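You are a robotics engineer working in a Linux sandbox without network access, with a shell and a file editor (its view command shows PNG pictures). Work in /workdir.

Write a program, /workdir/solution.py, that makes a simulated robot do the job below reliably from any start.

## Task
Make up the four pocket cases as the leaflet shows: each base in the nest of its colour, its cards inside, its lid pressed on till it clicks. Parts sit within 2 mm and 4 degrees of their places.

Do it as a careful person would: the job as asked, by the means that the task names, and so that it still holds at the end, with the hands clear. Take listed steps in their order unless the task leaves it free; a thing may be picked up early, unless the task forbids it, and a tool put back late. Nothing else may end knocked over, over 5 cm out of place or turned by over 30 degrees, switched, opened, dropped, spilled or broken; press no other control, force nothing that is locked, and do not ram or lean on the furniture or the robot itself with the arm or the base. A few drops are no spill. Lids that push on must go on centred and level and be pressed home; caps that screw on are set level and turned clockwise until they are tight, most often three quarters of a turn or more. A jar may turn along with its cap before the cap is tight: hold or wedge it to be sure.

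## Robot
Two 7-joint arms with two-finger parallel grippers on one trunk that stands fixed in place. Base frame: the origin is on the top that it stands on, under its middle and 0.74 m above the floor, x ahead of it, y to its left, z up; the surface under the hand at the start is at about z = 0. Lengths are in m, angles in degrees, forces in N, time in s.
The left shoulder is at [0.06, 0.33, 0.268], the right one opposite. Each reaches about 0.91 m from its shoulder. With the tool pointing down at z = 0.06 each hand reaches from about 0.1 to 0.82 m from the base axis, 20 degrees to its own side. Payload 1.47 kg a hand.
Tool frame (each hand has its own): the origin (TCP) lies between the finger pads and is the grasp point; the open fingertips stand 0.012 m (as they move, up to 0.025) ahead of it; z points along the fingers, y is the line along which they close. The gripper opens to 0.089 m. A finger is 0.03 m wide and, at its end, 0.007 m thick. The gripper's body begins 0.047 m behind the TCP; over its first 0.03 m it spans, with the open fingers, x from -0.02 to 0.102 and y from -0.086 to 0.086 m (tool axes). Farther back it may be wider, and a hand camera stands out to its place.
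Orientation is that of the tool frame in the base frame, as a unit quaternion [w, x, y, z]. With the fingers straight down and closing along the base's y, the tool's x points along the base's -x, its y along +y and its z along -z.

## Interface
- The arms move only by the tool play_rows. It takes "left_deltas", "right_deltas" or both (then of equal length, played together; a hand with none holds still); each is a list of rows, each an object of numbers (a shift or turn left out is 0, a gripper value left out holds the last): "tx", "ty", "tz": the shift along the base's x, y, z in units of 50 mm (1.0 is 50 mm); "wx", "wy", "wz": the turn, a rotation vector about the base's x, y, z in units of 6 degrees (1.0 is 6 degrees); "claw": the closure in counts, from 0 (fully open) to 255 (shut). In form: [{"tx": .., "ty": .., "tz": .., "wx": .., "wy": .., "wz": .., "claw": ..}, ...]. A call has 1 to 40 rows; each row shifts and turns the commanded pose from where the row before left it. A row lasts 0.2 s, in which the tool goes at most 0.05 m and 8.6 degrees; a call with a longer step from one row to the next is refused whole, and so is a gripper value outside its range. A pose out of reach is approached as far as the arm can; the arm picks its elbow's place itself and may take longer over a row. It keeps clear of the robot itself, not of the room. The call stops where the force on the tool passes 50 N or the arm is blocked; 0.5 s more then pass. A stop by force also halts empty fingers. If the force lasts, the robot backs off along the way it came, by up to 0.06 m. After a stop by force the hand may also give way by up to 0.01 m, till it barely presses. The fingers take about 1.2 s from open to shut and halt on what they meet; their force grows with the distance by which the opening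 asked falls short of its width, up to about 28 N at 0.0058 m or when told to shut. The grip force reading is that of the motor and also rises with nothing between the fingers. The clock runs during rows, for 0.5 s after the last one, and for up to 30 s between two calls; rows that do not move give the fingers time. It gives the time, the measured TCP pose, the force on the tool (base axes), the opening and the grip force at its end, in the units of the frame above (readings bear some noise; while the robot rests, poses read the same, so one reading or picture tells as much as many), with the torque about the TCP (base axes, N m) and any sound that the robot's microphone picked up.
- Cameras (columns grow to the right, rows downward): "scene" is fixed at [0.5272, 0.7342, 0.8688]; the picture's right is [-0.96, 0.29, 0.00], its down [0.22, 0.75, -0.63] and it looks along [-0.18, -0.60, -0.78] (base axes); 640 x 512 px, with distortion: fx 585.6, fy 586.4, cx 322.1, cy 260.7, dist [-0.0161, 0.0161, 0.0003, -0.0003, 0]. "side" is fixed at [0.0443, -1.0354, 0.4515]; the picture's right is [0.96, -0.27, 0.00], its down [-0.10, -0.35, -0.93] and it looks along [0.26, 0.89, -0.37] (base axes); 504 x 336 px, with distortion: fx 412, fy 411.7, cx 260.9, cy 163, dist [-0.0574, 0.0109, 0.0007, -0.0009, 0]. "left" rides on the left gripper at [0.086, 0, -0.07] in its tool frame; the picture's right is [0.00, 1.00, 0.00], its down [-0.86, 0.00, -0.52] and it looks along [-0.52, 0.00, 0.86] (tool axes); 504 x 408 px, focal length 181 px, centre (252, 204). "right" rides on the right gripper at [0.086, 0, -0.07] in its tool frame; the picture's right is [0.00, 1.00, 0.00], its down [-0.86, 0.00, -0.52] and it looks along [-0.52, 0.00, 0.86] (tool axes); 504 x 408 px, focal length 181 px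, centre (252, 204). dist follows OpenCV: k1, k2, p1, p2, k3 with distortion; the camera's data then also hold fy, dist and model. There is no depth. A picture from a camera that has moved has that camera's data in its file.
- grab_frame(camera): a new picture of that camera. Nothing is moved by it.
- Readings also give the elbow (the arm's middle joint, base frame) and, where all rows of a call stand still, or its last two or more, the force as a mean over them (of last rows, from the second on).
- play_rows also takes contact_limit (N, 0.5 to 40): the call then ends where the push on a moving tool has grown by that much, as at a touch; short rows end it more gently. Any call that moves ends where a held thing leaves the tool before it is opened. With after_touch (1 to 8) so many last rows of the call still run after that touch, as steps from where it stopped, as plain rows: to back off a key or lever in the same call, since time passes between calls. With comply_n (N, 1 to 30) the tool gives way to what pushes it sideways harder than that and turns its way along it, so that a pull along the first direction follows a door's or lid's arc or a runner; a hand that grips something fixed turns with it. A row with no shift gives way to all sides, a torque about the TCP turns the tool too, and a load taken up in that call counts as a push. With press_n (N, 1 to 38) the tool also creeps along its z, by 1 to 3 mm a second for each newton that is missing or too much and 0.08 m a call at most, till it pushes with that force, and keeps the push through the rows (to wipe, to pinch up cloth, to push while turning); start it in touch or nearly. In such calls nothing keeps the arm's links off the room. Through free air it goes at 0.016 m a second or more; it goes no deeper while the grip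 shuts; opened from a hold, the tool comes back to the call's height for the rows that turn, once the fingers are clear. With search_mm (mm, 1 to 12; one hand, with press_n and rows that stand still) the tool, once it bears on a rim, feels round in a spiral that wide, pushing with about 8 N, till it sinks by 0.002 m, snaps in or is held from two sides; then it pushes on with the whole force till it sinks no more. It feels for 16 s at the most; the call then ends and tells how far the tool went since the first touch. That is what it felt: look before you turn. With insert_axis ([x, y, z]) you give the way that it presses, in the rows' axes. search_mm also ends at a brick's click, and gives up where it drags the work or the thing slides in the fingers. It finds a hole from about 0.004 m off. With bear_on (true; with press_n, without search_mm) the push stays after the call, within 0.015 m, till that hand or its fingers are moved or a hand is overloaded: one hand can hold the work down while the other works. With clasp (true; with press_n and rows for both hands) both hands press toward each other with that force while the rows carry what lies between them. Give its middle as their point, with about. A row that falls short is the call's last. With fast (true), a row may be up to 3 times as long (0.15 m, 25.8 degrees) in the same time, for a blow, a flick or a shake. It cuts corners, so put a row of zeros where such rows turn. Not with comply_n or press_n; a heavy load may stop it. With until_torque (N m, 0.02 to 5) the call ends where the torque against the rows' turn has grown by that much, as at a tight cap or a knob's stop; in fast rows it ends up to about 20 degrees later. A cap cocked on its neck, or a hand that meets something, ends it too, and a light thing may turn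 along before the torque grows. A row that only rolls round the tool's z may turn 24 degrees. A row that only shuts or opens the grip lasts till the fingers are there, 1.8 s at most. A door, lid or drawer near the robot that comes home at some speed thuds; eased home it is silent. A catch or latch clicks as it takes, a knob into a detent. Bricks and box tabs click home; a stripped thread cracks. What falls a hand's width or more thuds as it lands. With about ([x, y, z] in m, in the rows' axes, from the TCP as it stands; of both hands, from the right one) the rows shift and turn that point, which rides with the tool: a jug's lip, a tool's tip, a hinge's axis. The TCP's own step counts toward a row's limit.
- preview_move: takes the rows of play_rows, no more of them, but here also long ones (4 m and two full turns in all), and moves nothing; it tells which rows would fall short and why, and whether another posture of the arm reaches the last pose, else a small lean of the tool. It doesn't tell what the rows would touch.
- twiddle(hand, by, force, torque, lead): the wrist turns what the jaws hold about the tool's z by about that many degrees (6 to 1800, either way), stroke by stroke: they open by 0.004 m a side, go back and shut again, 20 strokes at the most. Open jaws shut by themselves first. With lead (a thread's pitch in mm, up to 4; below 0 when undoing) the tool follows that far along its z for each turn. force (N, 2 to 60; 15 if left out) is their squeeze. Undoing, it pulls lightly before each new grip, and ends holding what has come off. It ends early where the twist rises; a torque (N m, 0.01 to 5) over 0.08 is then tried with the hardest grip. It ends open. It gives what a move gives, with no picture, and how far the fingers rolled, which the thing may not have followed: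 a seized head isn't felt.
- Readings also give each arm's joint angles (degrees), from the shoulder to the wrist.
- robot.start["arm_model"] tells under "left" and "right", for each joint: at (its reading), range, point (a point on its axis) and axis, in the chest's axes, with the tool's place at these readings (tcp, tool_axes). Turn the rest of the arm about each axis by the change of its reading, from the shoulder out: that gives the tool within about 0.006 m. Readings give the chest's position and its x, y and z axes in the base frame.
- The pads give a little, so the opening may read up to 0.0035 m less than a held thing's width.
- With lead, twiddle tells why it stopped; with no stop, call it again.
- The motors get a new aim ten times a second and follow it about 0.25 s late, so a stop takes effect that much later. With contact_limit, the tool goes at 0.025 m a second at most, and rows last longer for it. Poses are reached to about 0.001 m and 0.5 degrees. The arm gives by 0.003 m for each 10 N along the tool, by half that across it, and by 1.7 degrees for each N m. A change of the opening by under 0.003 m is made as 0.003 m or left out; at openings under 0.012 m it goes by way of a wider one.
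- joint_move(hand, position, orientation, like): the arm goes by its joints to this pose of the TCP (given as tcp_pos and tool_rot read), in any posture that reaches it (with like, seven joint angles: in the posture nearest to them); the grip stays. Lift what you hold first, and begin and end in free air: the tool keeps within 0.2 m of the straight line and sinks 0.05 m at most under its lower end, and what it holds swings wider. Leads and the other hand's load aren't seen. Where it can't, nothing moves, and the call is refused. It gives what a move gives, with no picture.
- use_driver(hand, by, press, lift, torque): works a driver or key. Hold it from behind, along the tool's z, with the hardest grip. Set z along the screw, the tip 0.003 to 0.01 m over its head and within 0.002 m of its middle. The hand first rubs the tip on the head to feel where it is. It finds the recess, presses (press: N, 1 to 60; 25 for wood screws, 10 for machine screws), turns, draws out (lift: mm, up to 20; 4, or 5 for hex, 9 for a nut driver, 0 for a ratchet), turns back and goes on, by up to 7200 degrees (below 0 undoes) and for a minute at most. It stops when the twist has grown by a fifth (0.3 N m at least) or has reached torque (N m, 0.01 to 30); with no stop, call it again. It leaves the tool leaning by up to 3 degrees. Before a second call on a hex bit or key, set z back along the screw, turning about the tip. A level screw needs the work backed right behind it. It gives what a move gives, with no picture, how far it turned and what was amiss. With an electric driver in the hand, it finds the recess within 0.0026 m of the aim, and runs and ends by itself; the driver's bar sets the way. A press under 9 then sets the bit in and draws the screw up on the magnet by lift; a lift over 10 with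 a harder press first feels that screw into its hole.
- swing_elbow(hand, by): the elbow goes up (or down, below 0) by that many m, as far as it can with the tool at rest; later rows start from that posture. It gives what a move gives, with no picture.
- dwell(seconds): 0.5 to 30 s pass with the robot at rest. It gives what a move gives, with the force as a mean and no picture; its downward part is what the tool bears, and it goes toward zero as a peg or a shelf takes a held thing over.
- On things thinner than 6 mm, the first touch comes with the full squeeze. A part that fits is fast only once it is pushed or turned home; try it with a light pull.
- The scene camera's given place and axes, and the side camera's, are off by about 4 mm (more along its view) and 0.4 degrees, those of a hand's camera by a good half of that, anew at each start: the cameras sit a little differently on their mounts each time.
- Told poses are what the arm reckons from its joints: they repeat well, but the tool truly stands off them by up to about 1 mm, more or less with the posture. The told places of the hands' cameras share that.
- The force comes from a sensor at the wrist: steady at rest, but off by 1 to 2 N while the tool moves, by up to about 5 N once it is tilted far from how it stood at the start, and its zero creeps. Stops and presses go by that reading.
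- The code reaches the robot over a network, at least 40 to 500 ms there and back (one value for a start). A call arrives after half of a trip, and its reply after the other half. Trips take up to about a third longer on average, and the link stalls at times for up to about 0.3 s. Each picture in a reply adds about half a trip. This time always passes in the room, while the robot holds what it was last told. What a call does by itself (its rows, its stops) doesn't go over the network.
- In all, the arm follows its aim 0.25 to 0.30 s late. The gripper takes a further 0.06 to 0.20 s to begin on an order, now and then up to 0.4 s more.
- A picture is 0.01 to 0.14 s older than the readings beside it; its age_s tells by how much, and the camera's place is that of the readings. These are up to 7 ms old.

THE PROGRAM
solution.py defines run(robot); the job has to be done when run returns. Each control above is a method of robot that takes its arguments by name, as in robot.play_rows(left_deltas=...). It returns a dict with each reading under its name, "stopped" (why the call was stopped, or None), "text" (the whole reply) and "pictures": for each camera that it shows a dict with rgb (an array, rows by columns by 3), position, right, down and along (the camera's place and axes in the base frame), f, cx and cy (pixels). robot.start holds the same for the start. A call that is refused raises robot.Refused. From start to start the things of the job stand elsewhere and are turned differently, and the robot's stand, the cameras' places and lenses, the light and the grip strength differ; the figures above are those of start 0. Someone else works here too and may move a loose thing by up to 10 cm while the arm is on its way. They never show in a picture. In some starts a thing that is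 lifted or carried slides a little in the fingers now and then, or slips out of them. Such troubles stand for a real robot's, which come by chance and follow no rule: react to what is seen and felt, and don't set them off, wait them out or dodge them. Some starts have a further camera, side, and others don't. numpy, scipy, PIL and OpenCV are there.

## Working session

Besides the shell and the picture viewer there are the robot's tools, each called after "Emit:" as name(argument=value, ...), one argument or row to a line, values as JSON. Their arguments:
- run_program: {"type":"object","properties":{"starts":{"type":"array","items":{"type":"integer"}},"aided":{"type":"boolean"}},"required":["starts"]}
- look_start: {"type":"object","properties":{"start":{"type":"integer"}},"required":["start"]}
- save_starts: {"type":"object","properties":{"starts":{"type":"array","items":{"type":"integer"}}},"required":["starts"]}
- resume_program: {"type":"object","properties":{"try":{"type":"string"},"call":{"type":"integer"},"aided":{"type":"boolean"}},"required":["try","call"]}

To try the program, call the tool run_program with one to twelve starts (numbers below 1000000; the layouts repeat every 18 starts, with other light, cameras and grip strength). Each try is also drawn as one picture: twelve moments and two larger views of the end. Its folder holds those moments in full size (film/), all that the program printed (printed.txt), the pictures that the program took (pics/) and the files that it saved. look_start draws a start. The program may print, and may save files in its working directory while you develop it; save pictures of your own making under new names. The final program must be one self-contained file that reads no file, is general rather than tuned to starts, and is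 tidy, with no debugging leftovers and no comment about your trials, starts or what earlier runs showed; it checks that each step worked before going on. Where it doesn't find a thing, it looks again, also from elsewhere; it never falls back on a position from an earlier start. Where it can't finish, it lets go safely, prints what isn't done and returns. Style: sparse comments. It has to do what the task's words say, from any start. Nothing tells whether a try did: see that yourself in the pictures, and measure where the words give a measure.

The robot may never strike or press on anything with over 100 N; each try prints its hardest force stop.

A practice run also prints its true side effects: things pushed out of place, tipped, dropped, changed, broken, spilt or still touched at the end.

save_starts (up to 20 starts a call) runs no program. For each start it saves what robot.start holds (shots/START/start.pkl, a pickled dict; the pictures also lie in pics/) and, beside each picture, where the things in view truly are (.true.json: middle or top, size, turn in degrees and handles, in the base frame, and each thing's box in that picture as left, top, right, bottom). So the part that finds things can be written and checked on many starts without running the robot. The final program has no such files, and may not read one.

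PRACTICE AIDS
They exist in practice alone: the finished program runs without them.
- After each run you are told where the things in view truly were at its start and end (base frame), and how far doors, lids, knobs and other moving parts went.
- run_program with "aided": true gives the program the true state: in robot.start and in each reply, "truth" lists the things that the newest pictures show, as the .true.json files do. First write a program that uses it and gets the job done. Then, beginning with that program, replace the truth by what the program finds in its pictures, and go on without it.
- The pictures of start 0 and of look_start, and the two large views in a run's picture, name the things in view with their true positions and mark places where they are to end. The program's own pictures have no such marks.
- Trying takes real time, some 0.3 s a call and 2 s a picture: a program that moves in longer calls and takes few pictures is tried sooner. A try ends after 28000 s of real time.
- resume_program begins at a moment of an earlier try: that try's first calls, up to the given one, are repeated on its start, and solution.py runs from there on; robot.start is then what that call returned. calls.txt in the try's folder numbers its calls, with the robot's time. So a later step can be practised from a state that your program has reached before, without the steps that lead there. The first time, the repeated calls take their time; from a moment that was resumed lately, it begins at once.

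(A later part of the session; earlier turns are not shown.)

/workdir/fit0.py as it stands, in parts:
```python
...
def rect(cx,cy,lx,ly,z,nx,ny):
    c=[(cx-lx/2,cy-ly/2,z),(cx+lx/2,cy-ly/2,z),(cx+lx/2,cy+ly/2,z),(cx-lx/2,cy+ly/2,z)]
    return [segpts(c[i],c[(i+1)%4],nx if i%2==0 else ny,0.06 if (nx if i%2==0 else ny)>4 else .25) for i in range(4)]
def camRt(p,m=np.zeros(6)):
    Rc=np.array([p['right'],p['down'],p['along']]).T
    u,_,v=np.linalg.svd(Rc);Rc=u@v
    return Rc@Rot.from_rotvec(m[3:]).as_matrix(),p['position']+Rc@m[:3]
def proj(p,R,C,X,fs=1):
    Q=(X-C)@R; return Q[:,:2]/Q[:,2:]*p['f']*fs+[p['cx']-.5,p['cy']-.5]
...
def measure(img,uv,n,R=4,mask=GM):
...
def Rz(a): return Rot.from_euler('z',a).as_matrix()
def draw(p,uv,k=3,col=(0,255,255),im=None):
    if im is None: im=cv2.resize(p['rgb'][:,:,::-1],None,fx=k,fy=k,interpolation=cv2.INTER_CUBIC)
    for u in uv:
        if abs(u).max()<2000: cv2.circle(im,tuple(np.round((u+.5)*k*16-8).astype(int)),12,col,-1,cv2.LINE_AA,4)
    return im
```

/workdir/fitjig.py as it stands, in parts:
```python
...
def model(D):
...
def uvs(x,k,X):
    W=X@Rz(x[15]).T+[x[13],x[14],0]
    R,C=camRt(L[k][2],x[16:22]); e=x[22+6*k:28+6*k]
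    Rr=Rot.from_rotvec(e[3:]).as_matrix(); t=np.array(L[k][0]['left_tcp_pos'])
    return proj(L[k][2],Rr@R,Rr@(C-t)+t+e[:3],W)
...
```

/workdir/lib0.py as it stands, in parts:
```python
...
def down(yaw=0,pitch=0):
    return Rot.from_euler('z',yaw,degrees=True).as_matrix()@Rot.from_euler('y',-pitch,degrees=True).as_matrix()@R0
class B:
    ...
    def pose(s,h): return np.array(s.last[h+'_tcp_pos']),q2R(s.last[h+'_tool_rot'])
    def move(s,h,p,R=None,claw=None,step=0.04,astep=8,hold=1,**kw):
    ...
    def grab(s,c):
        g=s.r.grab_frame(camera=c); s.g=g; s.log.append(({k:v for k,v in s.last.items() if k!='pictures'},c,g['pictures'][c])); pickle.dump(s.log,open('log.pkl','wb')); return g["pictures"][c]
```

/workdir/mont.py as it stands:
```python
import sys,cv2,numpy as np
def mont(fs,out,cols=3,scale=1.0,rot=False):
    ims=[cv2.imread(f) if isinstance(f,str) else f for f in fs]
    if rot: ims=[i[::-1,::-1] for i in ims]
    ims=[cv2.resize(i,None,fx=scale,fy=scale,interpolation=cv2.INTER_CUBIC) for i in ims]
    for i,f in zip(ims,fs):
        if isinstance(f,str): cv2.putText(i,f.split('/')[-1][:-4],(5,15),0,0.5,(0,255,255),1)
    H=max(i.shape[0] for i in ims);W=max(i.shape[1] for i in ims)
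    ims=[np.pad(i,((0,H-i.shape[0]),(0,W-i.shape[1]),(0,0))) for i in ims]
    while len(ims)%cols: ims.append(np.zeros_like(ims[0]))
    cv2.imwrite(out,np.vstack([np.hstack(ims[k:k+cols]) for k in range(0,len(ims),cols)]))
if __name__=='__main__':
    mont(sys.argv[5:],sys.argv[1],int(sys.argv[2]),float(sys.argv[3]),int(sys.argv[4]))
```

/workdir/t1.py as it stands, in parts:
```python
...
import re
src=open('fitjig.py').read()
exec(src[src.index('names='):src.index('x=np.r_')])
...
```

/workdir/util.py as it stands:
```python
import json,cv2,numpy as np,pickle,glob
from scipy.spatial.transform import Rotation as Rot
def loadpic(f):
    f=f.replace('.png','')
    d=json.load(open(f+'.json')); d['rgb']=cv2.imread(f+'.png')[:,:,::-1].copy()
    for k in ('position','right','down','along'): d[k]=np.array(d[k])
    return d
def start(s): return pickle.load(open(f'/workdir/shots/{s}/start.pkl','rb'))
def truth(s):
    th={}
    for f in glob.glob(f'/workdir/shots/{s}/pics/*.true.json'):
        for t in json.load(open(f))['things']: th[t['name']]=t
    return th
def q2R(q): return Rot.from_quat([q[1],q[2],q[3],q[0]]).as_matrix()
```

View /workdir/a.png

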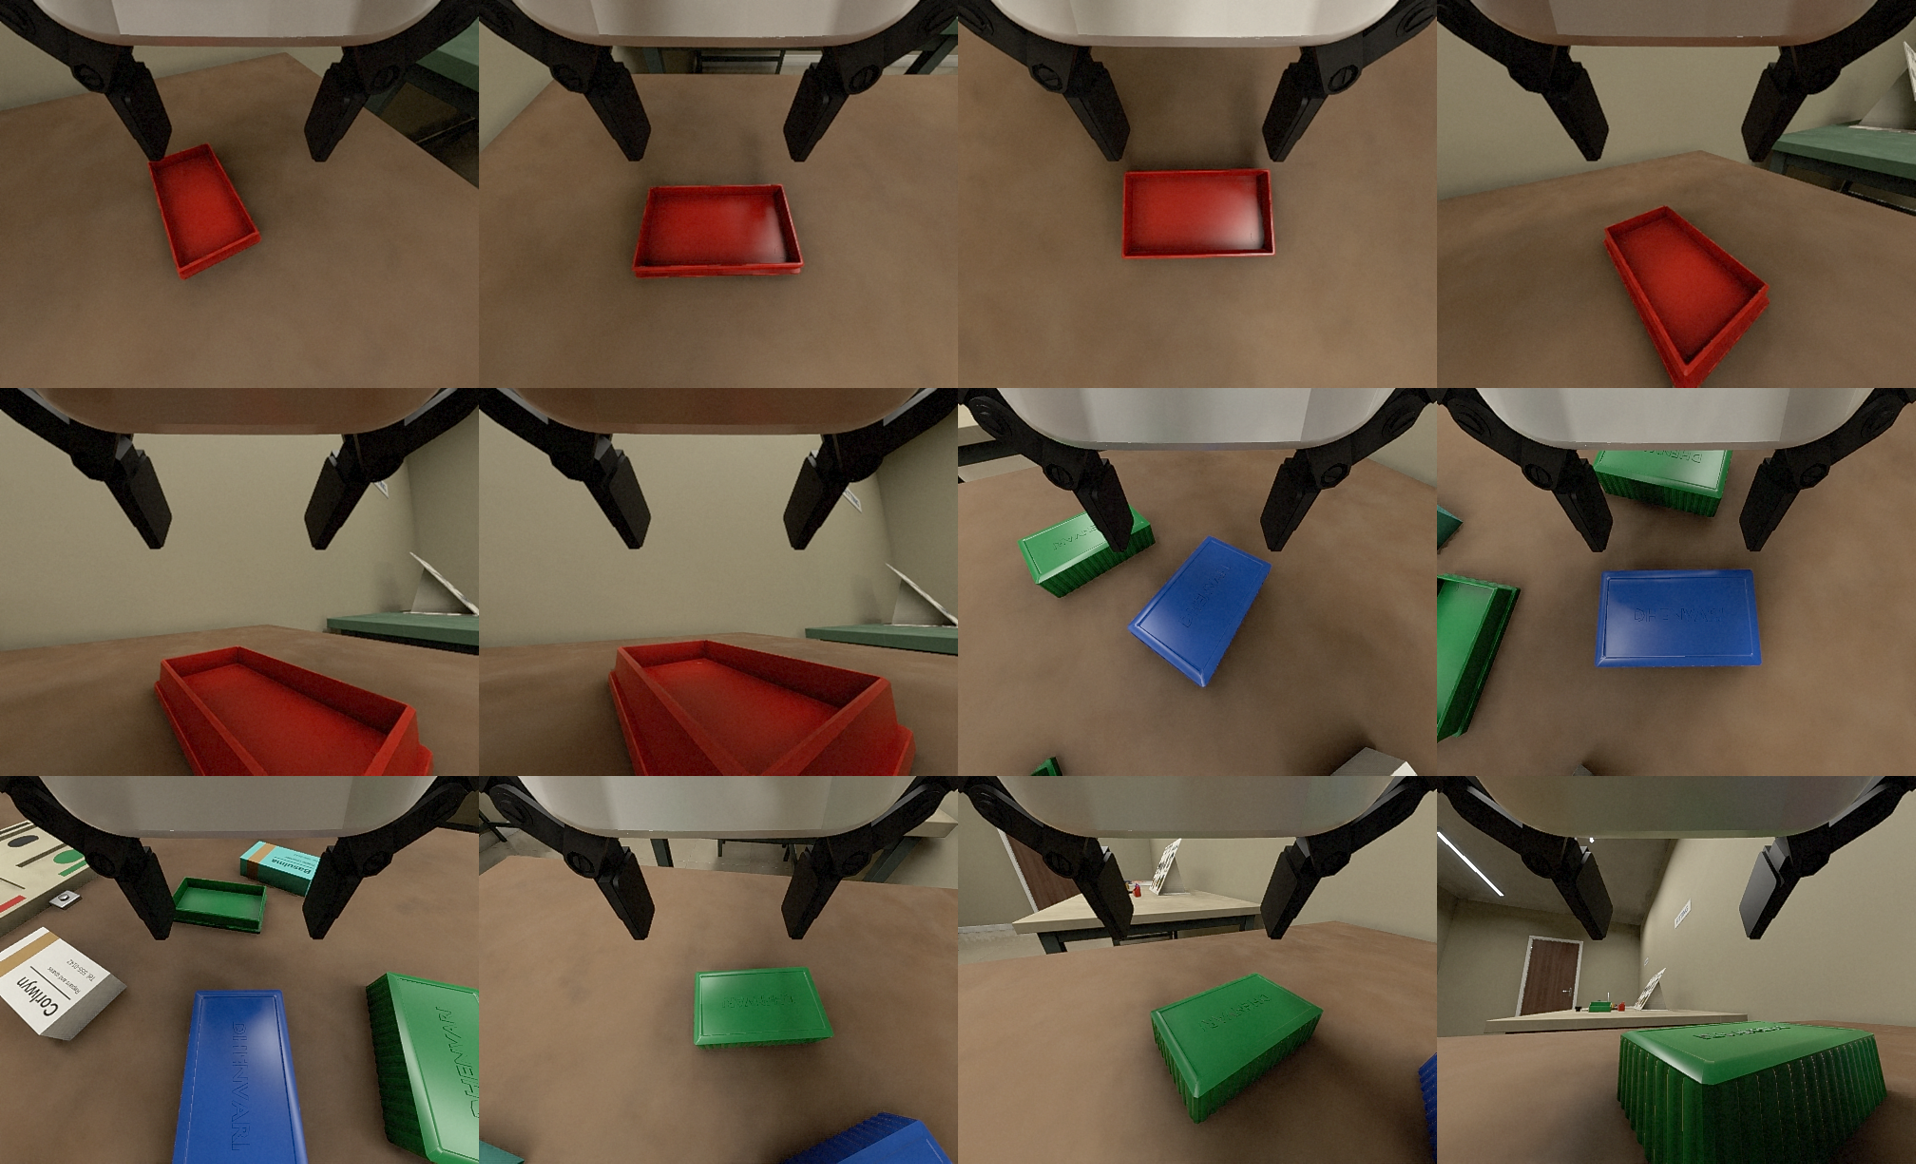

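View /workdir/b.png

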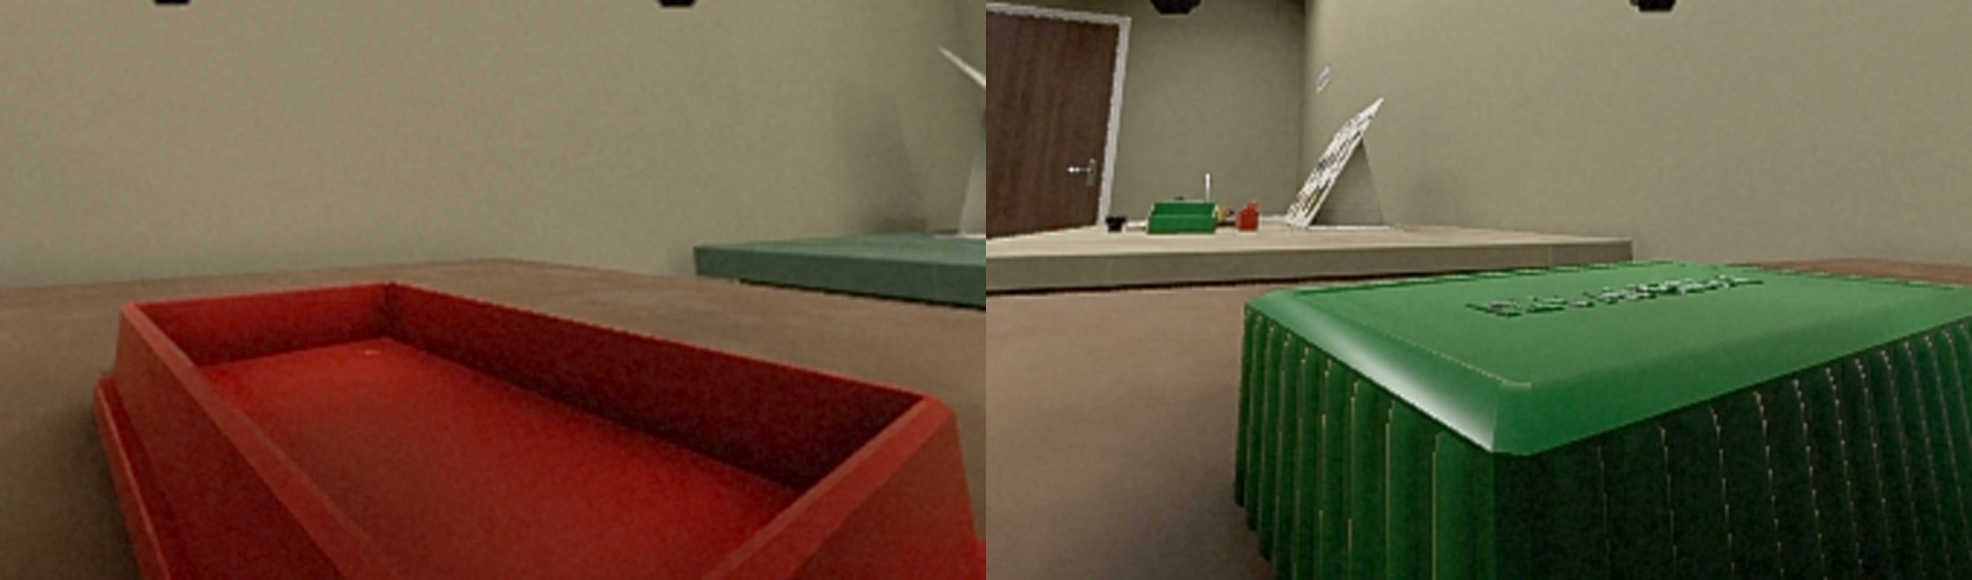

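```bash
cd /workdir; cat > fitparts.py <<'EOF'
from fit0 import *
src=open('fitjig.py').read()
exec(src[src.index('names='):src.index('x=np.r_')])
L=pickle.load(open('runs/005_start12/log.pkl','rb'))
D=np.array([248.1,215.95,13,61.95,51.95,100.64,60.7,8.9,19.8,62.05,95.1,80.04,11.94])/1000
XJ,TJ,tag=model(D)
def cam(k,m):
    d,h,p=L[k]; R,C=camRt(p)
    a=np.radians(31.2); Mt=np.array([[0,1,0],[-np.cos(a),0,-np.sin(a)],[-np.sin(a),0,np.cos(a)]]).T
    C=np.array(d[h+'_tcp_pos'])+R@Mt.T@np.array([.0858,0,-.07])
    return R@Rot.from_rotvec(m[3:]).as_matrix(),C+R@m[:3]
def fit(ks,uvs,x,prior,ranges,vis=None):
    for Rr in ranges:
        obs=[]
        for k in ks:
            uv=uvs(x,k,0); t=uvs(x,k,1e-4)-uv; t/=np.linalg.norm(t,axis=1)[:,None]; n=np.c_[t[:,1],-t[:,0]]
            dd,g,ok=measure(L[k][2]['rgb'].astype('f4'),uv,n,Rr)
            if vis: ok&=vis(x,k)
            obs.append((k,ok,(uv+n*dd[:,None])[ok],n[ok]))
        def res(x):
            r=np.concatenate([((uvs(x,k,0)[ok]-q)*n).sum(1)/0.3 for k,ok,q,n in obs]); return np.r_[.3*r/(1+r*r)**.25,prior(x)]
        s=least_squares(res,x,x_scale=1e-3,max_nfev=12); x=s.x
    print('med',np.median(abs(s.fun)))
    return x,obs
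from scipy import ndimage as ni
M={}
for h,ks in (('right',[0,1,2,3]),('left',[23,24,25,26])):
    p=L[ks[0] if h=='right' else 25][2]; im=p['rgb'].astype(int); 
    k0=ks[0] if h=='right' else 25
    R,C=cam(k0,np.zeros(6)); v,u=np.mgrid[:408,:504]; ray=np.stack([(u-251.5)/180.9,(v-203.5)/180.9,1+0*u],-1)@R.T; W=C+ray*((.009-C[2])/ray[...,2])[...,None]
    cs=[]
    for ch in (0,2):
        mk=(im[...,ch]>1.6*np.delete(im,ch,2).max(2))&(np.hypot(W[...,0]-.41,W[...,1]-.17)<.13); mk=ni.binary_opening(mk,np.ones((12,12))); cs.append(W[mk].mean(0))
    a=np.arctan2(*(cs[0]-cs[1])[1::-1])-np.pi/2; c=(cs[0]+cs[1])/2-Rz(a)@[.062,0,0]; print(c,np.degrees(a))
    uvs=lambda x,k,e: proj(L[k][2],*cam(k,x[3:9]),(XJ+e*TJ)@Rz(x[2]).T+[x[0],x[1],0])
    x,_=fit(ks,uvs,np.r_[c[:2],a,np.zeros(6)],lambda x:x[3:9]/np.r_[[3e-3]*3,[5e-3]*3],(8,6,4,2,1.5))
    print(h,x[:2],np.degrees(x[2]),x[3:6]*1000,np.degrees(x[6:9])); M[h]=x[3:9]
def rings(rs):
    E=[];I=[]
    for i,(l,w,z) in enumerate(rs):
        for j,e in enumerate(rect(0,0,l,w,z,24,14)): E.append(e); I+=[(i,j)]*len(e[0])
    return np.vstack([e[0] for e in E]),np.vstack([e[1] for e in E]),np.array(I)
def part(name,ks,pose,mk,d0,always,facing,sig=2e-3):
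    h=L[ks[0]][1]
    def W(x,e):
        X,T,I=rings(mk(x[3:])); return (X+e*T)@Rz(x[2]).T+[x[0],x[1],0]
    uvs=lambda x,k,e: proj(L[k][2],*cam(k,M[h]),W(x,e))
    def vis(x,k):
        X,T,I=rings(mk(x[3:])); uv=uvs(x,k,0).astype('f4'); 
        rs=mk(x[3:]); V=np.array([[a*l/2,b*w/2,z] for l,w,z in rs for a in(-1,1) for b in(-1,1)])@Rz(x[2]).T+[x[0],x[1],0]
        hull=cv2.convexHull(proj(L[k][2],*cam(k,M[h]),V).astype('f4'))
        on=np.array([cv2.pointPolygonTest(hull,tuple(map(float,u)),True)<0.02 for u in uv])
        inner=np.array([cv2.pointPolygonTest(hull,tuple(map(float,u)),True)>3 for u in uv])
        C=(cam(k,M[h])[1]-[x[0],x[1],0])@Rz(x[2]); n=np.c_[T[:,1],-T[:,0],0*T[:,0]]; fa=((C-X)*n).sum(1)>0
        return on|(np.isin(I[:,0],always))|(np.isin(I[:,0],facing)&fa&inner)
    x0=np.r_[pose[0],pose[1],np.radians(pose[2]+90),np.array(d0)/1000]
    x,obs=fit(ks,uvs,x0,lambda x:(x[3:]-x0[3:])/sig,(3,2,1.5,1.5),vis)
    print(name,x[:2],np.degrees(x[2])-90,np.round(x[3:]*1000,2))
    out=[]
    for k,ok,q,n in obs:
        uv=uvs(x,k,0); im=draw(L[k][2],uv[vis(x,k)],4); c=np.clip(uv.mean(0),90,[400,300]).astype(int)*4; out.append(im[c[1]-300:c[1]+300,c[0]-320:c[0]+320])
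    return out
import mont
o1=part('base',[5,6,7,8,9,10],(.556,-.323,-89),lambda d:[(d[0],d[1],0),(d[0],d[1],d[2]),(d[3],d[4],d[5]),(d[3]-1.2e-3,d[4]-1.2e-3,d[5]+d[8]),(d[6],d[7],d[5]+d[8])],[99,59,4,95,55,16,92,52,1],[4],[])
o2=part('lid',[13,14,15,16],(.423,.524,-64),lambda d:[(d[0],d[1],0),(d[0],d[1],d[2]),(d[3],d[4],d[5])],[99,59,23,95,55,25],[],[1])
o3=part('lid',[17,18,19],(.362,.629,101),lambda d:[(d[0],d[1],0),(d[0],d[1],d[2]),(d[3],d[4],d[5])],[99,59,23,95,55,25],[],[1])
o4=part('pack',[22,15,13],(.428,.365,174),lambda d:[(d[0],d[1],0),(d[0],d[1],d[2])],[90,50,22],[],[1])
mont.mont([o1[0],o1[1],o1[3],o2[0],o3[1],o4[0]],'a.png',3)
EOF
python3 fitparts.py
```

```text
[0.35345694 0.1511624  0.009     ] -0.2937477245216688
med 0.19718661072156105
right [0.35446825 0.14953   ] -0.47824015740821507 [-1.38697396 -1.14941105  4.19617805] [-0.29247873 -0.18578192  0.14179965]
[0.35557655 0.14927398 0.009     ] 0.19535127370224045
med 0.1345296172234208
left [0.35548095 0.14981059] -0.35150544118248356 [ 0.10487475 -0.88298745  0.19017857] [-0.0986666  -0.11356633  0.40969457]
med 0.30847270127406523
base [ 0.55577987 -0.32379638] -88.98566883298878 [99.66 58.84  4.   92.69 52.89 16.33 91.7  51.78  0.71]
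med 0.14888459596139952
lid [0.42421891 0.52398654] -64.03427881279775 [98.06 57.99 22.87 94.44 55.   23.95]
med 0.2349013541211301
lid [0.36148388 0.62805195] 100.8350567001419 [96.28 57.02 23.61 94.54 55.62 24.4 ]
med 0.1942930331751226
pack [0.42751337 0.36444615] 174.17249140353158 [90.34 50.32 20.3 ]
```

View /workdir/a.png

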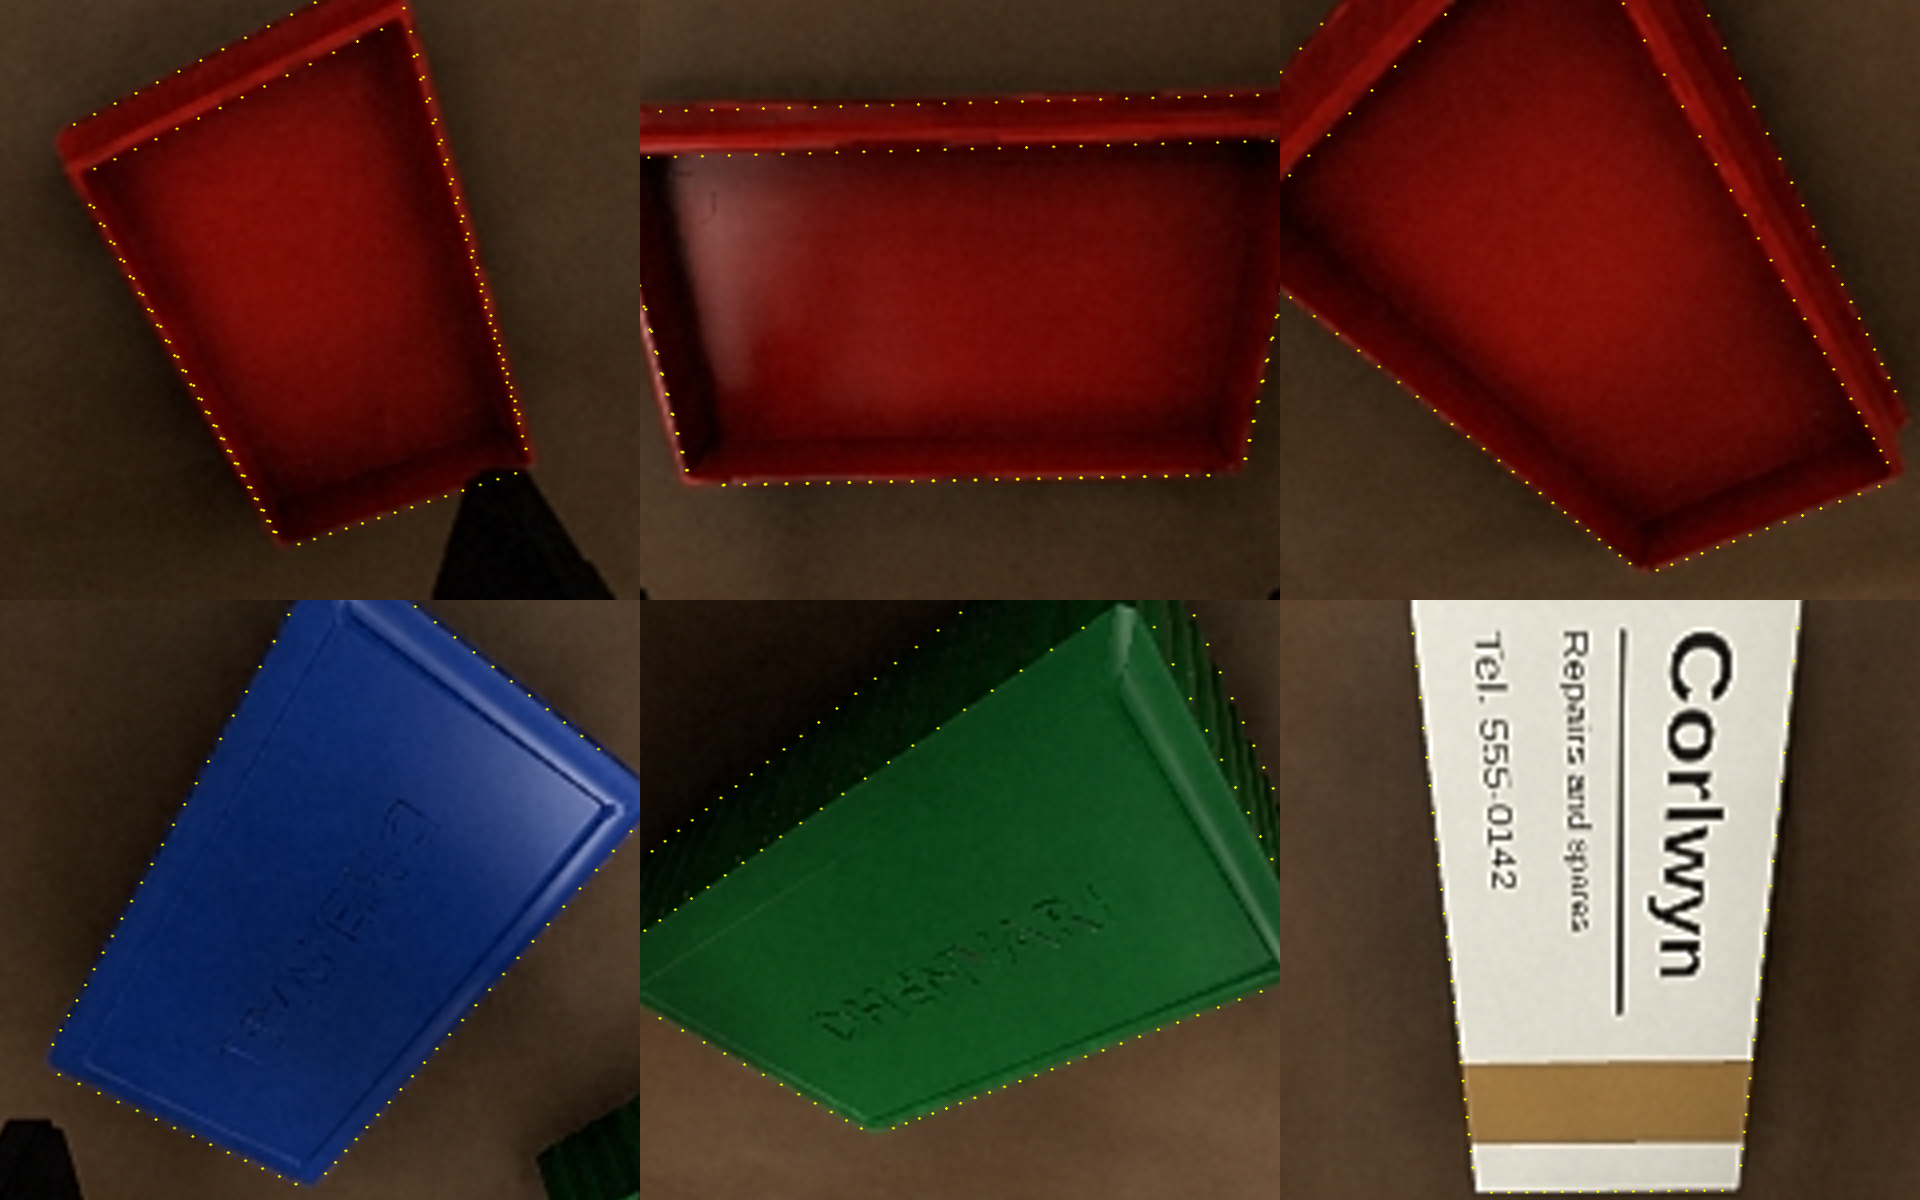

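```bash
cd /workdir; cat lib0.py > solution.py; cat >> solution.py <<'EOF'
def run(robot):
    b=B(robot); h='left'
    def rep(tag):
        L=b.last; print(tag,L['left_tcp_pos'],L['left_ft_force'],L.get('left_mean force'),L['left_moment'],L['left_opening'],L['left_grasp_force'],L['stopped'],L['time_s'],{k:v for k,v in L.items() if not k.startswith(('left_','right_','chest','text','pict','time','stopped','truth','left joints','left_mean'))})
    def rows(tag,rs,**kw):
        b.last=robot.play_rows(left_deltas=rs,**kw); rep(tag)
    def claw(w): return int(round(255*(1-w/0.0888)))
    def settle(p,R):
        b.move(h,p,R,hold=1); b.move(h,p,R,hold=1)
    b.move(h,[0.45,0.33,0.1],down(45),claw=255)
    b.move(h,[0.33,0.33,0.04],down(45))
    rows('table',[{'tz':-0.1}]*5,contact_limit=3); rows('still',[{}]*2)
    b.move(h,[0.33,0.33,0.07]); b.move(h,[0.355,0.15,0.07],down(0)); b.move(h,[0.355,0.15,0.048])
    rows('jig',[{'tz':-0.1}]*5,contact_limit=3); rows('still',[{}]*2)
    b.move(h,[0.355,0.15,0.10],claw=claw(.075))
    N=np.array([0.3555,0.1498])+np.array([-0.062+0.0003,0.052+0.0004])
    for name,xy,yaw,zg in (('base',(0.29,0.435),104,0.028),('pack',(0.4275,0.3645),84,0.038),('lid',(0.3615,0.628),191,0.029)):
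        b.move(h,[0.33,0.33,0.10],down(yaw/2)); b.move(h,[*xy,0.07],down(yaw),claw=claw(.075)); b.grab(h)
        T=[t for t in b.g['truth'] if np.hypot(t['centre'][0]-xy[0],t['centre'][1]-xy[1])<.03]; print(T)
        settle([*xy,zg],down(yaw)); b.grab(h)
        rows('grip',[{'claw':255}]); b.grab(h)
        b.move(h,[*xy,zg+.05],down(yaw)); b.grab(h)
        b.move(h,[0.33,0.33,zg+.05],down(yaw/2))
        b.move(h,[*N,zg+.055],down(-.4)); b.grab(h)
        z0=zg+{'base':.018,'pack':.031,'lid':.036}[name]
        settle([*N,z0],down(-.4)); b.grab(h)
        for k in range(3):
            rows('down',[{'tz':-0.1}]*6,contact_limit=4+4*k); rows('still',[{}]*2); b.grab(h)
            if name!='lid': break
        if name=='lid':
            rows('press',[{}]*10,press_n=30); print(b.last['text']); b.grab(h)
        rows('open',[{'claw':claw(.072)}]); 
        b.move(h,[*N,.09]); b.grab(h); print([t for t in b.g['truth'] if np.hypot(t['centre'][0]-N[0],t['centre'][1]-N[1])<.03])
EOF
```

```text
(no output)
```

Emit:
run_program(
  starts=[12],
  aided=true,
)

```text
start 12: the program ran to its end; ended at 111 s after 84 calls; force stops 0; side effects: none; picture: runs/006_start12/film.png
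truly, at the start (base frame, m): red pocket case base middle [0.556, -0.323, 0.009], turned -89.0 degrees; white card pack middle [0.428, 0.365, 0.011], turned 174.0 degrees; blue pocket case base middle [0.163, 0.165, 0.009], turned 140.0 degrees; yellow card pack middle [0.304, -0.035, 0.011], turned -26.0 degrees; green pocket case base middle [0.29, 0.435, 0.009], turned -166.0 degrees; pink card pack middle [0.124, 0.022, 0.011], turned -53.0 degrees; black pocket case base middle [0.439, -0.083, 0.009], turned -33.0 degrees; teal card pack middle [0.198, 0.473, 0.011], turned 174.0 degrees; red pocket case lid middle [0.104, -0.193, 0.013], turned -172.0 degrees; blue pocket case lid middle [0.423, 0.524, 0.013], turned -64.0 degrees; green pocket case lid middle [0.362, 0.629, 0.013], turned 101.0 degrees; black pocket case lid middle [0.302, -0.179, 0.013], turned 112.0 degrees; leaflet middle [0.64, 0.12, 0.133], turned -92.0 degrees
truly, at the end (base frame, m): red pocket case base middle [0.556, -0.323, 0.009], turned -89.0 degrees; white card pack middle [0.294, 0.202, 0.025], turned 90.0 degrees; blue pocket case base middle [0.163, 0.165, 0.009], turned 140.0 degrees; yellow card pack middle [0.304, -0.035, 0.011], turned -26.0 degrees; green pocket case base middle [0.293, 0.202, 0.018], turned 90.0 degrees; pink card pack middle [0.124, 0.022, 0.011], turned -53.0 degrees; black pocket case base middle [0.439, -0.083, 0.009], turned -33.0 degrees; teal card pack middle [0.198, 0.473, 0.011], turned 174.0 degrees; red pocket case lid middle [0.104, -0.193, 0.013], turned -172.0 degrees; blue pocket case lid middle [0.423, 0.524, 0.013], turned -64.0 degrees; green pocket case lid middle [0.293, 0.202, 0.027], turned -90.0 degrees; black pocket case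 lid middle [0.302, -0.179, 0.013], turned 112.0 degrees; leaflet middle [0.64, 0.12, 0.133], turned -92.0 degrees
] 0.0592 27.0 None 97.3 {}
down [0.2948, 0.2012, 0.0451] [0.2, -0.5, 1.1] None [0.02, -0.05, -0.01] 0.0592 27.9 stopped in row 2 (left hand): the force on the tool changed by as much as was asked; the commanded pose now lies on the row's line, as far along as the tool got 98.9 {}
still [0.2948, 0.2012, 0.0451] [-0.2, -0.1, 0.8] [-0.05, -0.17, 0.98] [0.03, -0.02, 0.0] 0.0592 27.8 None 100.1 {}
down [0.2946, 0.2016, 0.0438] [0.3, 0.4, -0.4] None [0.01, -0.05, 0.02] 0.0592 27.9 stopped in row 3 (left hand): the force on the tool changed by as much as was asked; the commanded pose now lies on the row's line, as far along as the tool got 101.7 {'heard': 'snap'}
still [0.2946, 0.2016, 0.0443] [0.4, 0.0, -1.2] [0.49, 0.0, -1.29] [0.01, -0.01, 0.01] 0.0592 26.8 None 102.9 {}
press [0.2968, 0.201, 0.0384] [-6.4, 6.4, 27.5] [-6.43, 5.58, 24.77] [0.13, 0.06, 0.1] 0.0592 27.7 None 106.2 {}
time_s: 106.2
left_tcp_pos: [0.2968, 0.201, 0.0384]
left_tool_rot: [0.002, 0.002, 1.0, 0.001]
left_ft_force: [-6.4, 6.4, 27.5]
left_mean force: [-6.43, 5.58, 24.77]
left_moment: [0.13, 0.06, 0.1]
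left_opening: 0.0592
left_grasp_force: 27.7
left_joint angles: [44.9, -14.4, -19.4, 169.2, -11.9, 24.7, -143.4]
left_elbow: [0.055, 0.3599, 0.564]
right_tcp_pos: [0.4465, -0.1207, 0.283]
right_tool_rot: [0.0, 0.0, 1.0, 0.0]
right_ft_force: [-0.2, -0.1, 0.5]
right_mean force: [-0.23, 0.06, 0.38]
right_moment: [0.02, -0.03, 0.0]
right_opening: 0.0888
right_grasp_force: 0.1
right_joint angles: [42.4, -7.6, -13.1, 115.9, -1.8, 71.5, -150.1]
right_elbow: [0.0768, -0.331, 0.5651]
left joints allow a turn about the tool's z of: [70.0, -350.0]
chest position: [-0.0001, -0.0003, 0.268]
chest axes: [[1.0, 0.0, 0.0003], [0.0, 1.0, 0.0002], [-0.0003, -0.0002, 1.0]]
open [0.2965, 0.2012, 0.0386] [0.0, -0.1, 0.1] [-0.01, -0.03, 0.25] [0.01, 0.0, 0.0] 0.0724 0.1 None 108.9 {}
move left [0.2938 0.2022 0.09  ] err mm [-2.3  1.  -9.4] ang [ 0.    0.34 -0.11] None [] t 110.3 F [-0.1, -0.1, 0.1] op 0.0724 0.1 J [43.5, -26.5, -17.7, 168.5, -12.9, 37.7, -142.3] rt 1.8
[{'name': 'white card pack', 'centre': [0.294, 0.202, 0.025], 'size': [0.05, 0.09, 0.022], 'yaw': 90.0, 'tilt': 0, 'foot_top_z': [0.014, 0.036]}, {'name': 'green pocket case base', 'centre': [0.293, 0.202, 0.018], 'size': [0.059, 0.099, 0.017], 'yaw': 90.0, 'tilt': 0, 'foot_top_z': [0.01, 0.027]}, {'name': 'green pocket case lid', 'centre': [0.293, 0.202, 0.027], 'size': [0.059, 0.099, 0.025], 'yaw': -90.0, 'tilt': 0, 'foot_top_z': [0.015, 0.04]}]
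```

```bash
cd /workdir; cut -c1-250 runs/006_start12/printed.txt | sed 's/stopped in row \(.\) (left hand): the force on the tool changed by as much.*/TOUCH \1/; s/None \[\] //; s/ J \[.*//' | head -72; python3 - <<'EOF'
from util import *
import mont
L=pickle.load(open('runs/006_start12/log.pkl','rb'))
print(len(L))
g=lambda im:(255*(im/255.)**.8).astype('u1')
mont.mont([g(L[k][2]['rgb'][60:,60:444,::-1].copy()) for k in (1,2,4,5,6,7, 9,10,12,13,14,15, 17,18,20,21,22,25)],'a.png',6,0.85,1)
EOF
```

```text
move left [0.45 0.33 0.1 ] err mm [-0.5  0.7 -0.1] ang [0.21 0.09 0.03] t 2.1 F [0.0, -0.1, 0.2] op 0.0 22.7
move left [0.33 0.33 0.04] err mm [ 0.6 -0.8 -0.3] ang [-0.3   0.12 -0.08] t 3.9 F [-0.1, 0.0, 0.2] op 0.0 22.6
table [0.3304, 0.3288, 0.0249] [0.0, -0.1, 1.4] None [0.04, -0.04, 0.0] 0.0 22.7 TOUCH 5
still [0.3304, 0.3288, 0.0249] [0.1, 0.0, 0.6] [0.06, 0.01, 0.74] [0.03, -0.01, 0.0] 0.0 22.5 None 7.0 {}
move left [0.33 0.33 0.07] err mm [-0.3  1.2 -0.4] ang [0. 0. 0.] t 8.4 F [0.1, 0.0, 0.0] op 0.0 22.5
move left [0.355 0.15  0.07 ] err mm [ 0.  -1.3  0.8] ang [ 0.   -0.34  0.11] t 10.6 F [0.0, 0.1, -0.1] op 0.0 22.6
move left [0.355 0.15  0.048] err mm [0.2 0.9 0.1] ang [-0.11 -0.    0.11] t 11.8 F [0.1, -0.1, 0.2] op 0.0 22.7
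jig [0.3552, 0.1505, 0.0388] [-0.1, 0.2, 0.8] None [0.01, 0.0, 0.0] 0.0 22.7 TOUCH 4
still [0.3551, 0.1506, 0.0389] [0.0, -0.1, 0.6] [0.09, -0.1, 0.47] [0.0, 0.0, 0.0] 0.0 22.6 None 14.8 {}
move left [0.355 0.15  0.1  ] err mm [-0.3  0.4 -0.2] ang [-0.    0.23  0.11] t 16.2 F [0.2, -0.1, -0.1] op 0.0636 0.0
move left [0.33 0.33 0.1 ] err mm [ 0.7  0.  -0.3] ang [-0.1  -0.05 -0.41] t 18.6 F [0.1, 0.1, 0.3] op 0.0752 0.1
move left [0.29  0.435 0.07 ] err mm [-0.3 -0.2  0.5] ang [0.14 0.18 0.22] t 21.0 F [0.0, 0.0, 0.1] op 0.0752 0.1
[{'name': 'green pocket case base', 'centre': [0.29, 0.435, 0.009], 'size': [0.059, 0.099, 0.017], 'yaw': -166.0, 'tilt': 0, 'foot_top_z': [0.0, 0.017]}]
move left [0.29  0.435 0.028] err mm [-0.1 -0.2  0. ] ang [0.14 0.18 0.22] t 22.8 F [-0.1, -0.1, 0.2] op 0.0752 0.0
move left [0.29  0.435 0.028] err mm [-0.1 -0.1  0.1] ang [ 0.13 -0.39 -0.35] t 24.0 F [-0.2, 0.0, 0.2] op 0.0752 0.0
grip [0.2899, 0.4358, 0.028] [-0.1, -0.1, 0.5] [-0.1, -0.06, 0.46] [0.03, 0.01, 0.0] 0.0548 27.1 None 26.7 {}
move left [0.29  0.435 0.078] err mm [-0.3 -0.2  0.2] ang [-0.02  0.16  0.13] t 28.5 F [-0.1, 0.0, 0.0] op 0.0548 27.2
move left [0.33  0.33  0.078] err mm [ 0.3 -0.5  0.1] ang [-0.21 -0.36  0.1 ] t 31.3 F [-0.2, 0.2, -0.1] op 0.0548 27.5
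move left [0.2938 0.2022 0.083 ] err mm [ 0.5 -0.3  0.1] ang [ 0.46 -0.   -0.06] t 33.7 F [-0.1, 0.1, 0.2] op 0.0548 26.6
move left [0.2938 0.2022 0.046 ] err mm [-0.1  0.6  0. ] ang [-0.11  0.11  0.06] t 35.3 F [-0.1, -0.2, 0.0] op 0.0548 27.2
move left [0.2938 0.2022 0.046 ] err mm [-0.3 -0.3 -0.3] ang [-0.11  0.11 -0.06] t 36.5 F [0.0, 0.1, -0.1] op 0.0548 27.1
down [0.2938, 0.202, 0.0374] [-0.2, 0.3, 1.2] None [-0.03, 0.04, 0.0] 0.0548 26.8 TOUCH 4
still [0.2937, 0.2019, 0.0374] [0.1, 0.3, 0.8] [0.03, 0.24, 0.9] [-0.04, 0.06, 0.01] 0.0548 26.8 None 39.6 {}
open [0.2937, 0.2019, 0.0373] [0.0, 0.1, 0.2] [0.02, 0.09, 0.38] [0.0, 0.0, 0.0] 0.0716 0.0 None 41.4 {}
move left [0.2938 0.2022 0.09  ] err mm [ 0.4 -0.2 -0.1] ang [-0.   -0.11  0.  ] t 42.8 F [0.0, 0.0, 0.3] op 0.0716 0.1
[{'name': 'green pocket case base', 'centre': [0.293, 0.202, 0.018], 'size': [0.059, 0.099, 0.017], 'yaw': 90.0, 'tilt': 0, 'foot_top_z': [0.01, 0.027]}]
move left [0.33 0.33 0.1 ] err mm [-0.4  0.1 -0.4] ang [-0.04  0.11 -0.16] t 45.4 F [0.0, 0.0, 0.3] op 0.0716 0.0
move left [0.4275 0.3645 0.07  ] err mm [-0.1 -0.6  0.9] ang [0.09 0.08 0.32] t 47.6 F [-0.2, 0.0, 0.4] op 0.0748 0.1
[{'name': 'white card pack', 'centre': [0.428, 0.365, 0.011], 'size': [0.05, 0.09, 0.022], 'yaw': 174.0, 'tilt': 0, 'foot_top_z': [0.0, 0.022]}]
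move left [0.4275 0.3645 0.038 ] err mm [ 0.3  0.8 -0.2] ang [ 0.09  0.08 -0.16] t 49.2 F [0.1, 0.1, 0.3] op 0.0748 0.0
move left [0.4275 0.3645 0.038 ] err mm [-0.2 -0.3  0.1] ang [ 0.16 -0.01 -0.16] t 50.4 F [0.0, 0.0, 0.2] op 0.0748 0.1
grip [0.4274, 0.3636, 0.0383] [0.0, -0.4, 0.4] [0.04, -0.05, 0.42] [0.01, 0.03, 0.0] 0.05 27.8 None 52.9 {}
move left [0.4275 0.3645 0.088 ] err mm [-0.3  0.4 -0.6] ang [ 0.07 -0.25  0.32] t 54.7 F [0.1, 0.2, -0.7] op 0.05 27.1
move left [0.33  0.33  0.088] err mm [ 0.2 -0.1  0.2] ang [ 0.07  0.15 -0.06] t 57.3 F [0.1, 0.1, -0.5] op 0.05 26.9
move left [0.2938 0.2022 0.093 ] err mm [-0.7 -0.1  0. ] ang [-0.23  0.12 -0.06] t 59.6 F [-0.1, 0.1, -0.7] op 0.05 27.5
move left [0.2938 0.2022 0.069 ] err mm [0.1 0.7 0.1] ang [ 0.    0.   -0.06] t 61.2 F [0.1, 0.1, -0.6] op 0.05 27.1
move left [0.2938 0.2022 0.069 ] err mm [ 0.9 -0.7  0. ] ang [ 0.    0.   -0.06] t 62.4 F [0.0, 0.0, -0.5] op 0.05 27.6
down [0.2942, 0.2014, 0.0528] [-0.6, 0.1, 1.0] None [0.02, -0.02, 0.02] 0.05 27.1 TOUCH 5
still [0.2942, 0.2015, 0.0528] [-0.3, 0.0, 0.5] [-0.31, 0.01, 0.5] [0.02, -0.02, 0.01] 0.05 27.4 None 65.9 {}
open [0.2942, 0.2015, 0.0528] [0.1, 0.1, 0.2] [-0.01, 0.05, 0.27] [0.0, 0.02, 0.0] 0.0724 0.0 None 67.7 {}
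move left [0.2938 0.2022 0.09  ] err mm [-0.4  0.9  0.2] ang [0. 0. 0.] t 68.9 F [0.0, 0.0, 0.1] op 0.0724 0.0
[{'name': 'white card pack', 'centre': [0.294, 0.202, 0.026], 'size': [0.05, 0.09, 0.022], 'yaw': 90.0, 'tilt': 0, 'foot_top_z': [0.015, 0.037]}, {'name': 'green pocket case base', 'centre': [0.294, 0.202, 0.018], 'size': [0.059, 0.099, 0.017], 'yaw'
move left [0.33 0.33 0.1 ] err mm [ 1.1  0.2 -0.8] ang [-0.32 -0.02 -0.23] t 72.7 F [0.1, 0.0, 0.3] op 0.0724 0.0
move left [0.3615 0.628  0.07  ] err mm [-0.3 -0.5  0.5] ang [-0.35  0.08  0.36] t 76.1 F [0.0, 0.1, 0.1] op 0.0752 0.0
[{'name': 'green pocket case lid', 'centre': [0.362, 0.629, 0.013], 'size': [0.059, 0.099, 0.025], 'yaw': 101.0, 'tilt': 0, 'foot_top_z': [0.0, 0.025]}]
move left [0.3615 0.628  0.029 ] err mm [-0.6  0.2 -0.1] ang [ 0.35 -0.08 -0.22] t 78.0 F [0.0, -0.1, 0.2] op 0.0752 0.0
move left [0.3615 0.628  0.029 ] err mm [ 0.3 -0.3  0.1] ang [-0.13  0.1   0.25] t 79.2 F [-0.1, 0.0, 0.3] op 0.0752 0.1
grip [0.3618, 0.6278, 0.0292] [-0.1, 0.1, 0.5] [-0.05, 0.06, 0.41] [0.01, 0.01, -0.01] 0.0592 27.4 None 81.8 {}
move left [0.3615 0.628  0.079 ] err mm [-0.3  0.   0.6] ang [-0.12  0.1  -0.22] t 83.7 F [0.0, 0.3, 0.0] op 0.0592 27.9
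move left [0.33  0.33  0.079] err mm [ 0.1 -0.3 -1.2] ang [-0.06 -0.41  0.09] t 87.5 F [-0.1, 0.1, 0.1] op 0.0592 27.7
move left [0.2938 0.2022 0.084 ] err mm [0.4 0.5 0. ] ang [-0.   -0.11 -0.06] t 90.8 F [-0.1, -0.1, 0.1] op 0.0592 27.4
move left [0.2938 0.2022 0.065 ] err mm [-0.5  0.6 -0.1] ang [ 0.11  0.11 -0.06] t 92.4 F [-0.2, -0.1, 0.1] op 0.0592 27.3
move left [0.2938 0.2022 0.065 ] err mm [ 0.5 -1.1  0. ] ang [ 0.23 -0.   -0.06] t 93.7 F [-0.2, 0.0, 0.1] op 0.0592 27.1
down [0.295, 0.2013, 0.045] [0.3, 0.1, 1.6] None [0.02, -0.04, 0.0] 0.0592 27.5 TOUCH 6
still [0.2947, 0.2013, 0.0451] [0.3, -0.2, 1.4] [0.46, -0.2, 1.4] [0.01, -0.07, 0.01] 0.0592 27.0 None 97.3 {}
down [0.2948, 0.2012, 0.0451] [0.2, -0.5, 1.1] None [0.02, -0.05, -0.01] 0.0592 27.9 TOUCH 2
still [0.2948, 0.2012, 0.0451] [-0.2, -0.1, 0.8] [-0.05, -0.17, 0.98] [0.03, -0.02, 0.0] 0.0592 27.8 None 100.1 {}
down [0.2946, 0.2016, 0.0438] [0.3, 0.4, -0.4] None [0.01, -0.05, 0.02] 0.0592 27.9 TOUCH 3
still [0.2946, 0.2016, 0.0443] [0.4, 0.0, -1.2] [0.49, 0.0, -1.29] [0.01, -0.01, 0.01] 0.0592 26.8 None 102.9 {}
press [0.2968, 0.201, 0.0384] [-6.4, 6.4, 27.5] [-6.43, 5.58, 24.77] [0.13, 0.06, 0.1] 0.0592 27.7 None 106.2 {}
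time_s: 106.2
left_tcp_pos: [0.2968, 0.201, 0.0384]
left_tool_rot: [0.002, 0.002, 1.0, 0.001]
left_ft_force: [-6.4, 6.4, 27.5]
left_mean force: [-6.43, 5.58, 24.77]
left_moment: [0.13, 0.06, 0.1]
left_opening: 0.0592
left_grasp_force: 27.7
left_joint angles: [44.9, -14.4, -19.4, 169.2, -11.9, 24.7, -143.4]
left_elbow: [0.055, 0.3599, 0.564]
right_tcp_pos: [0.4465, -0.1207, 0.283]
right_tool_rot: [0.0, 0.0, 1.0, 0.0]
27
```

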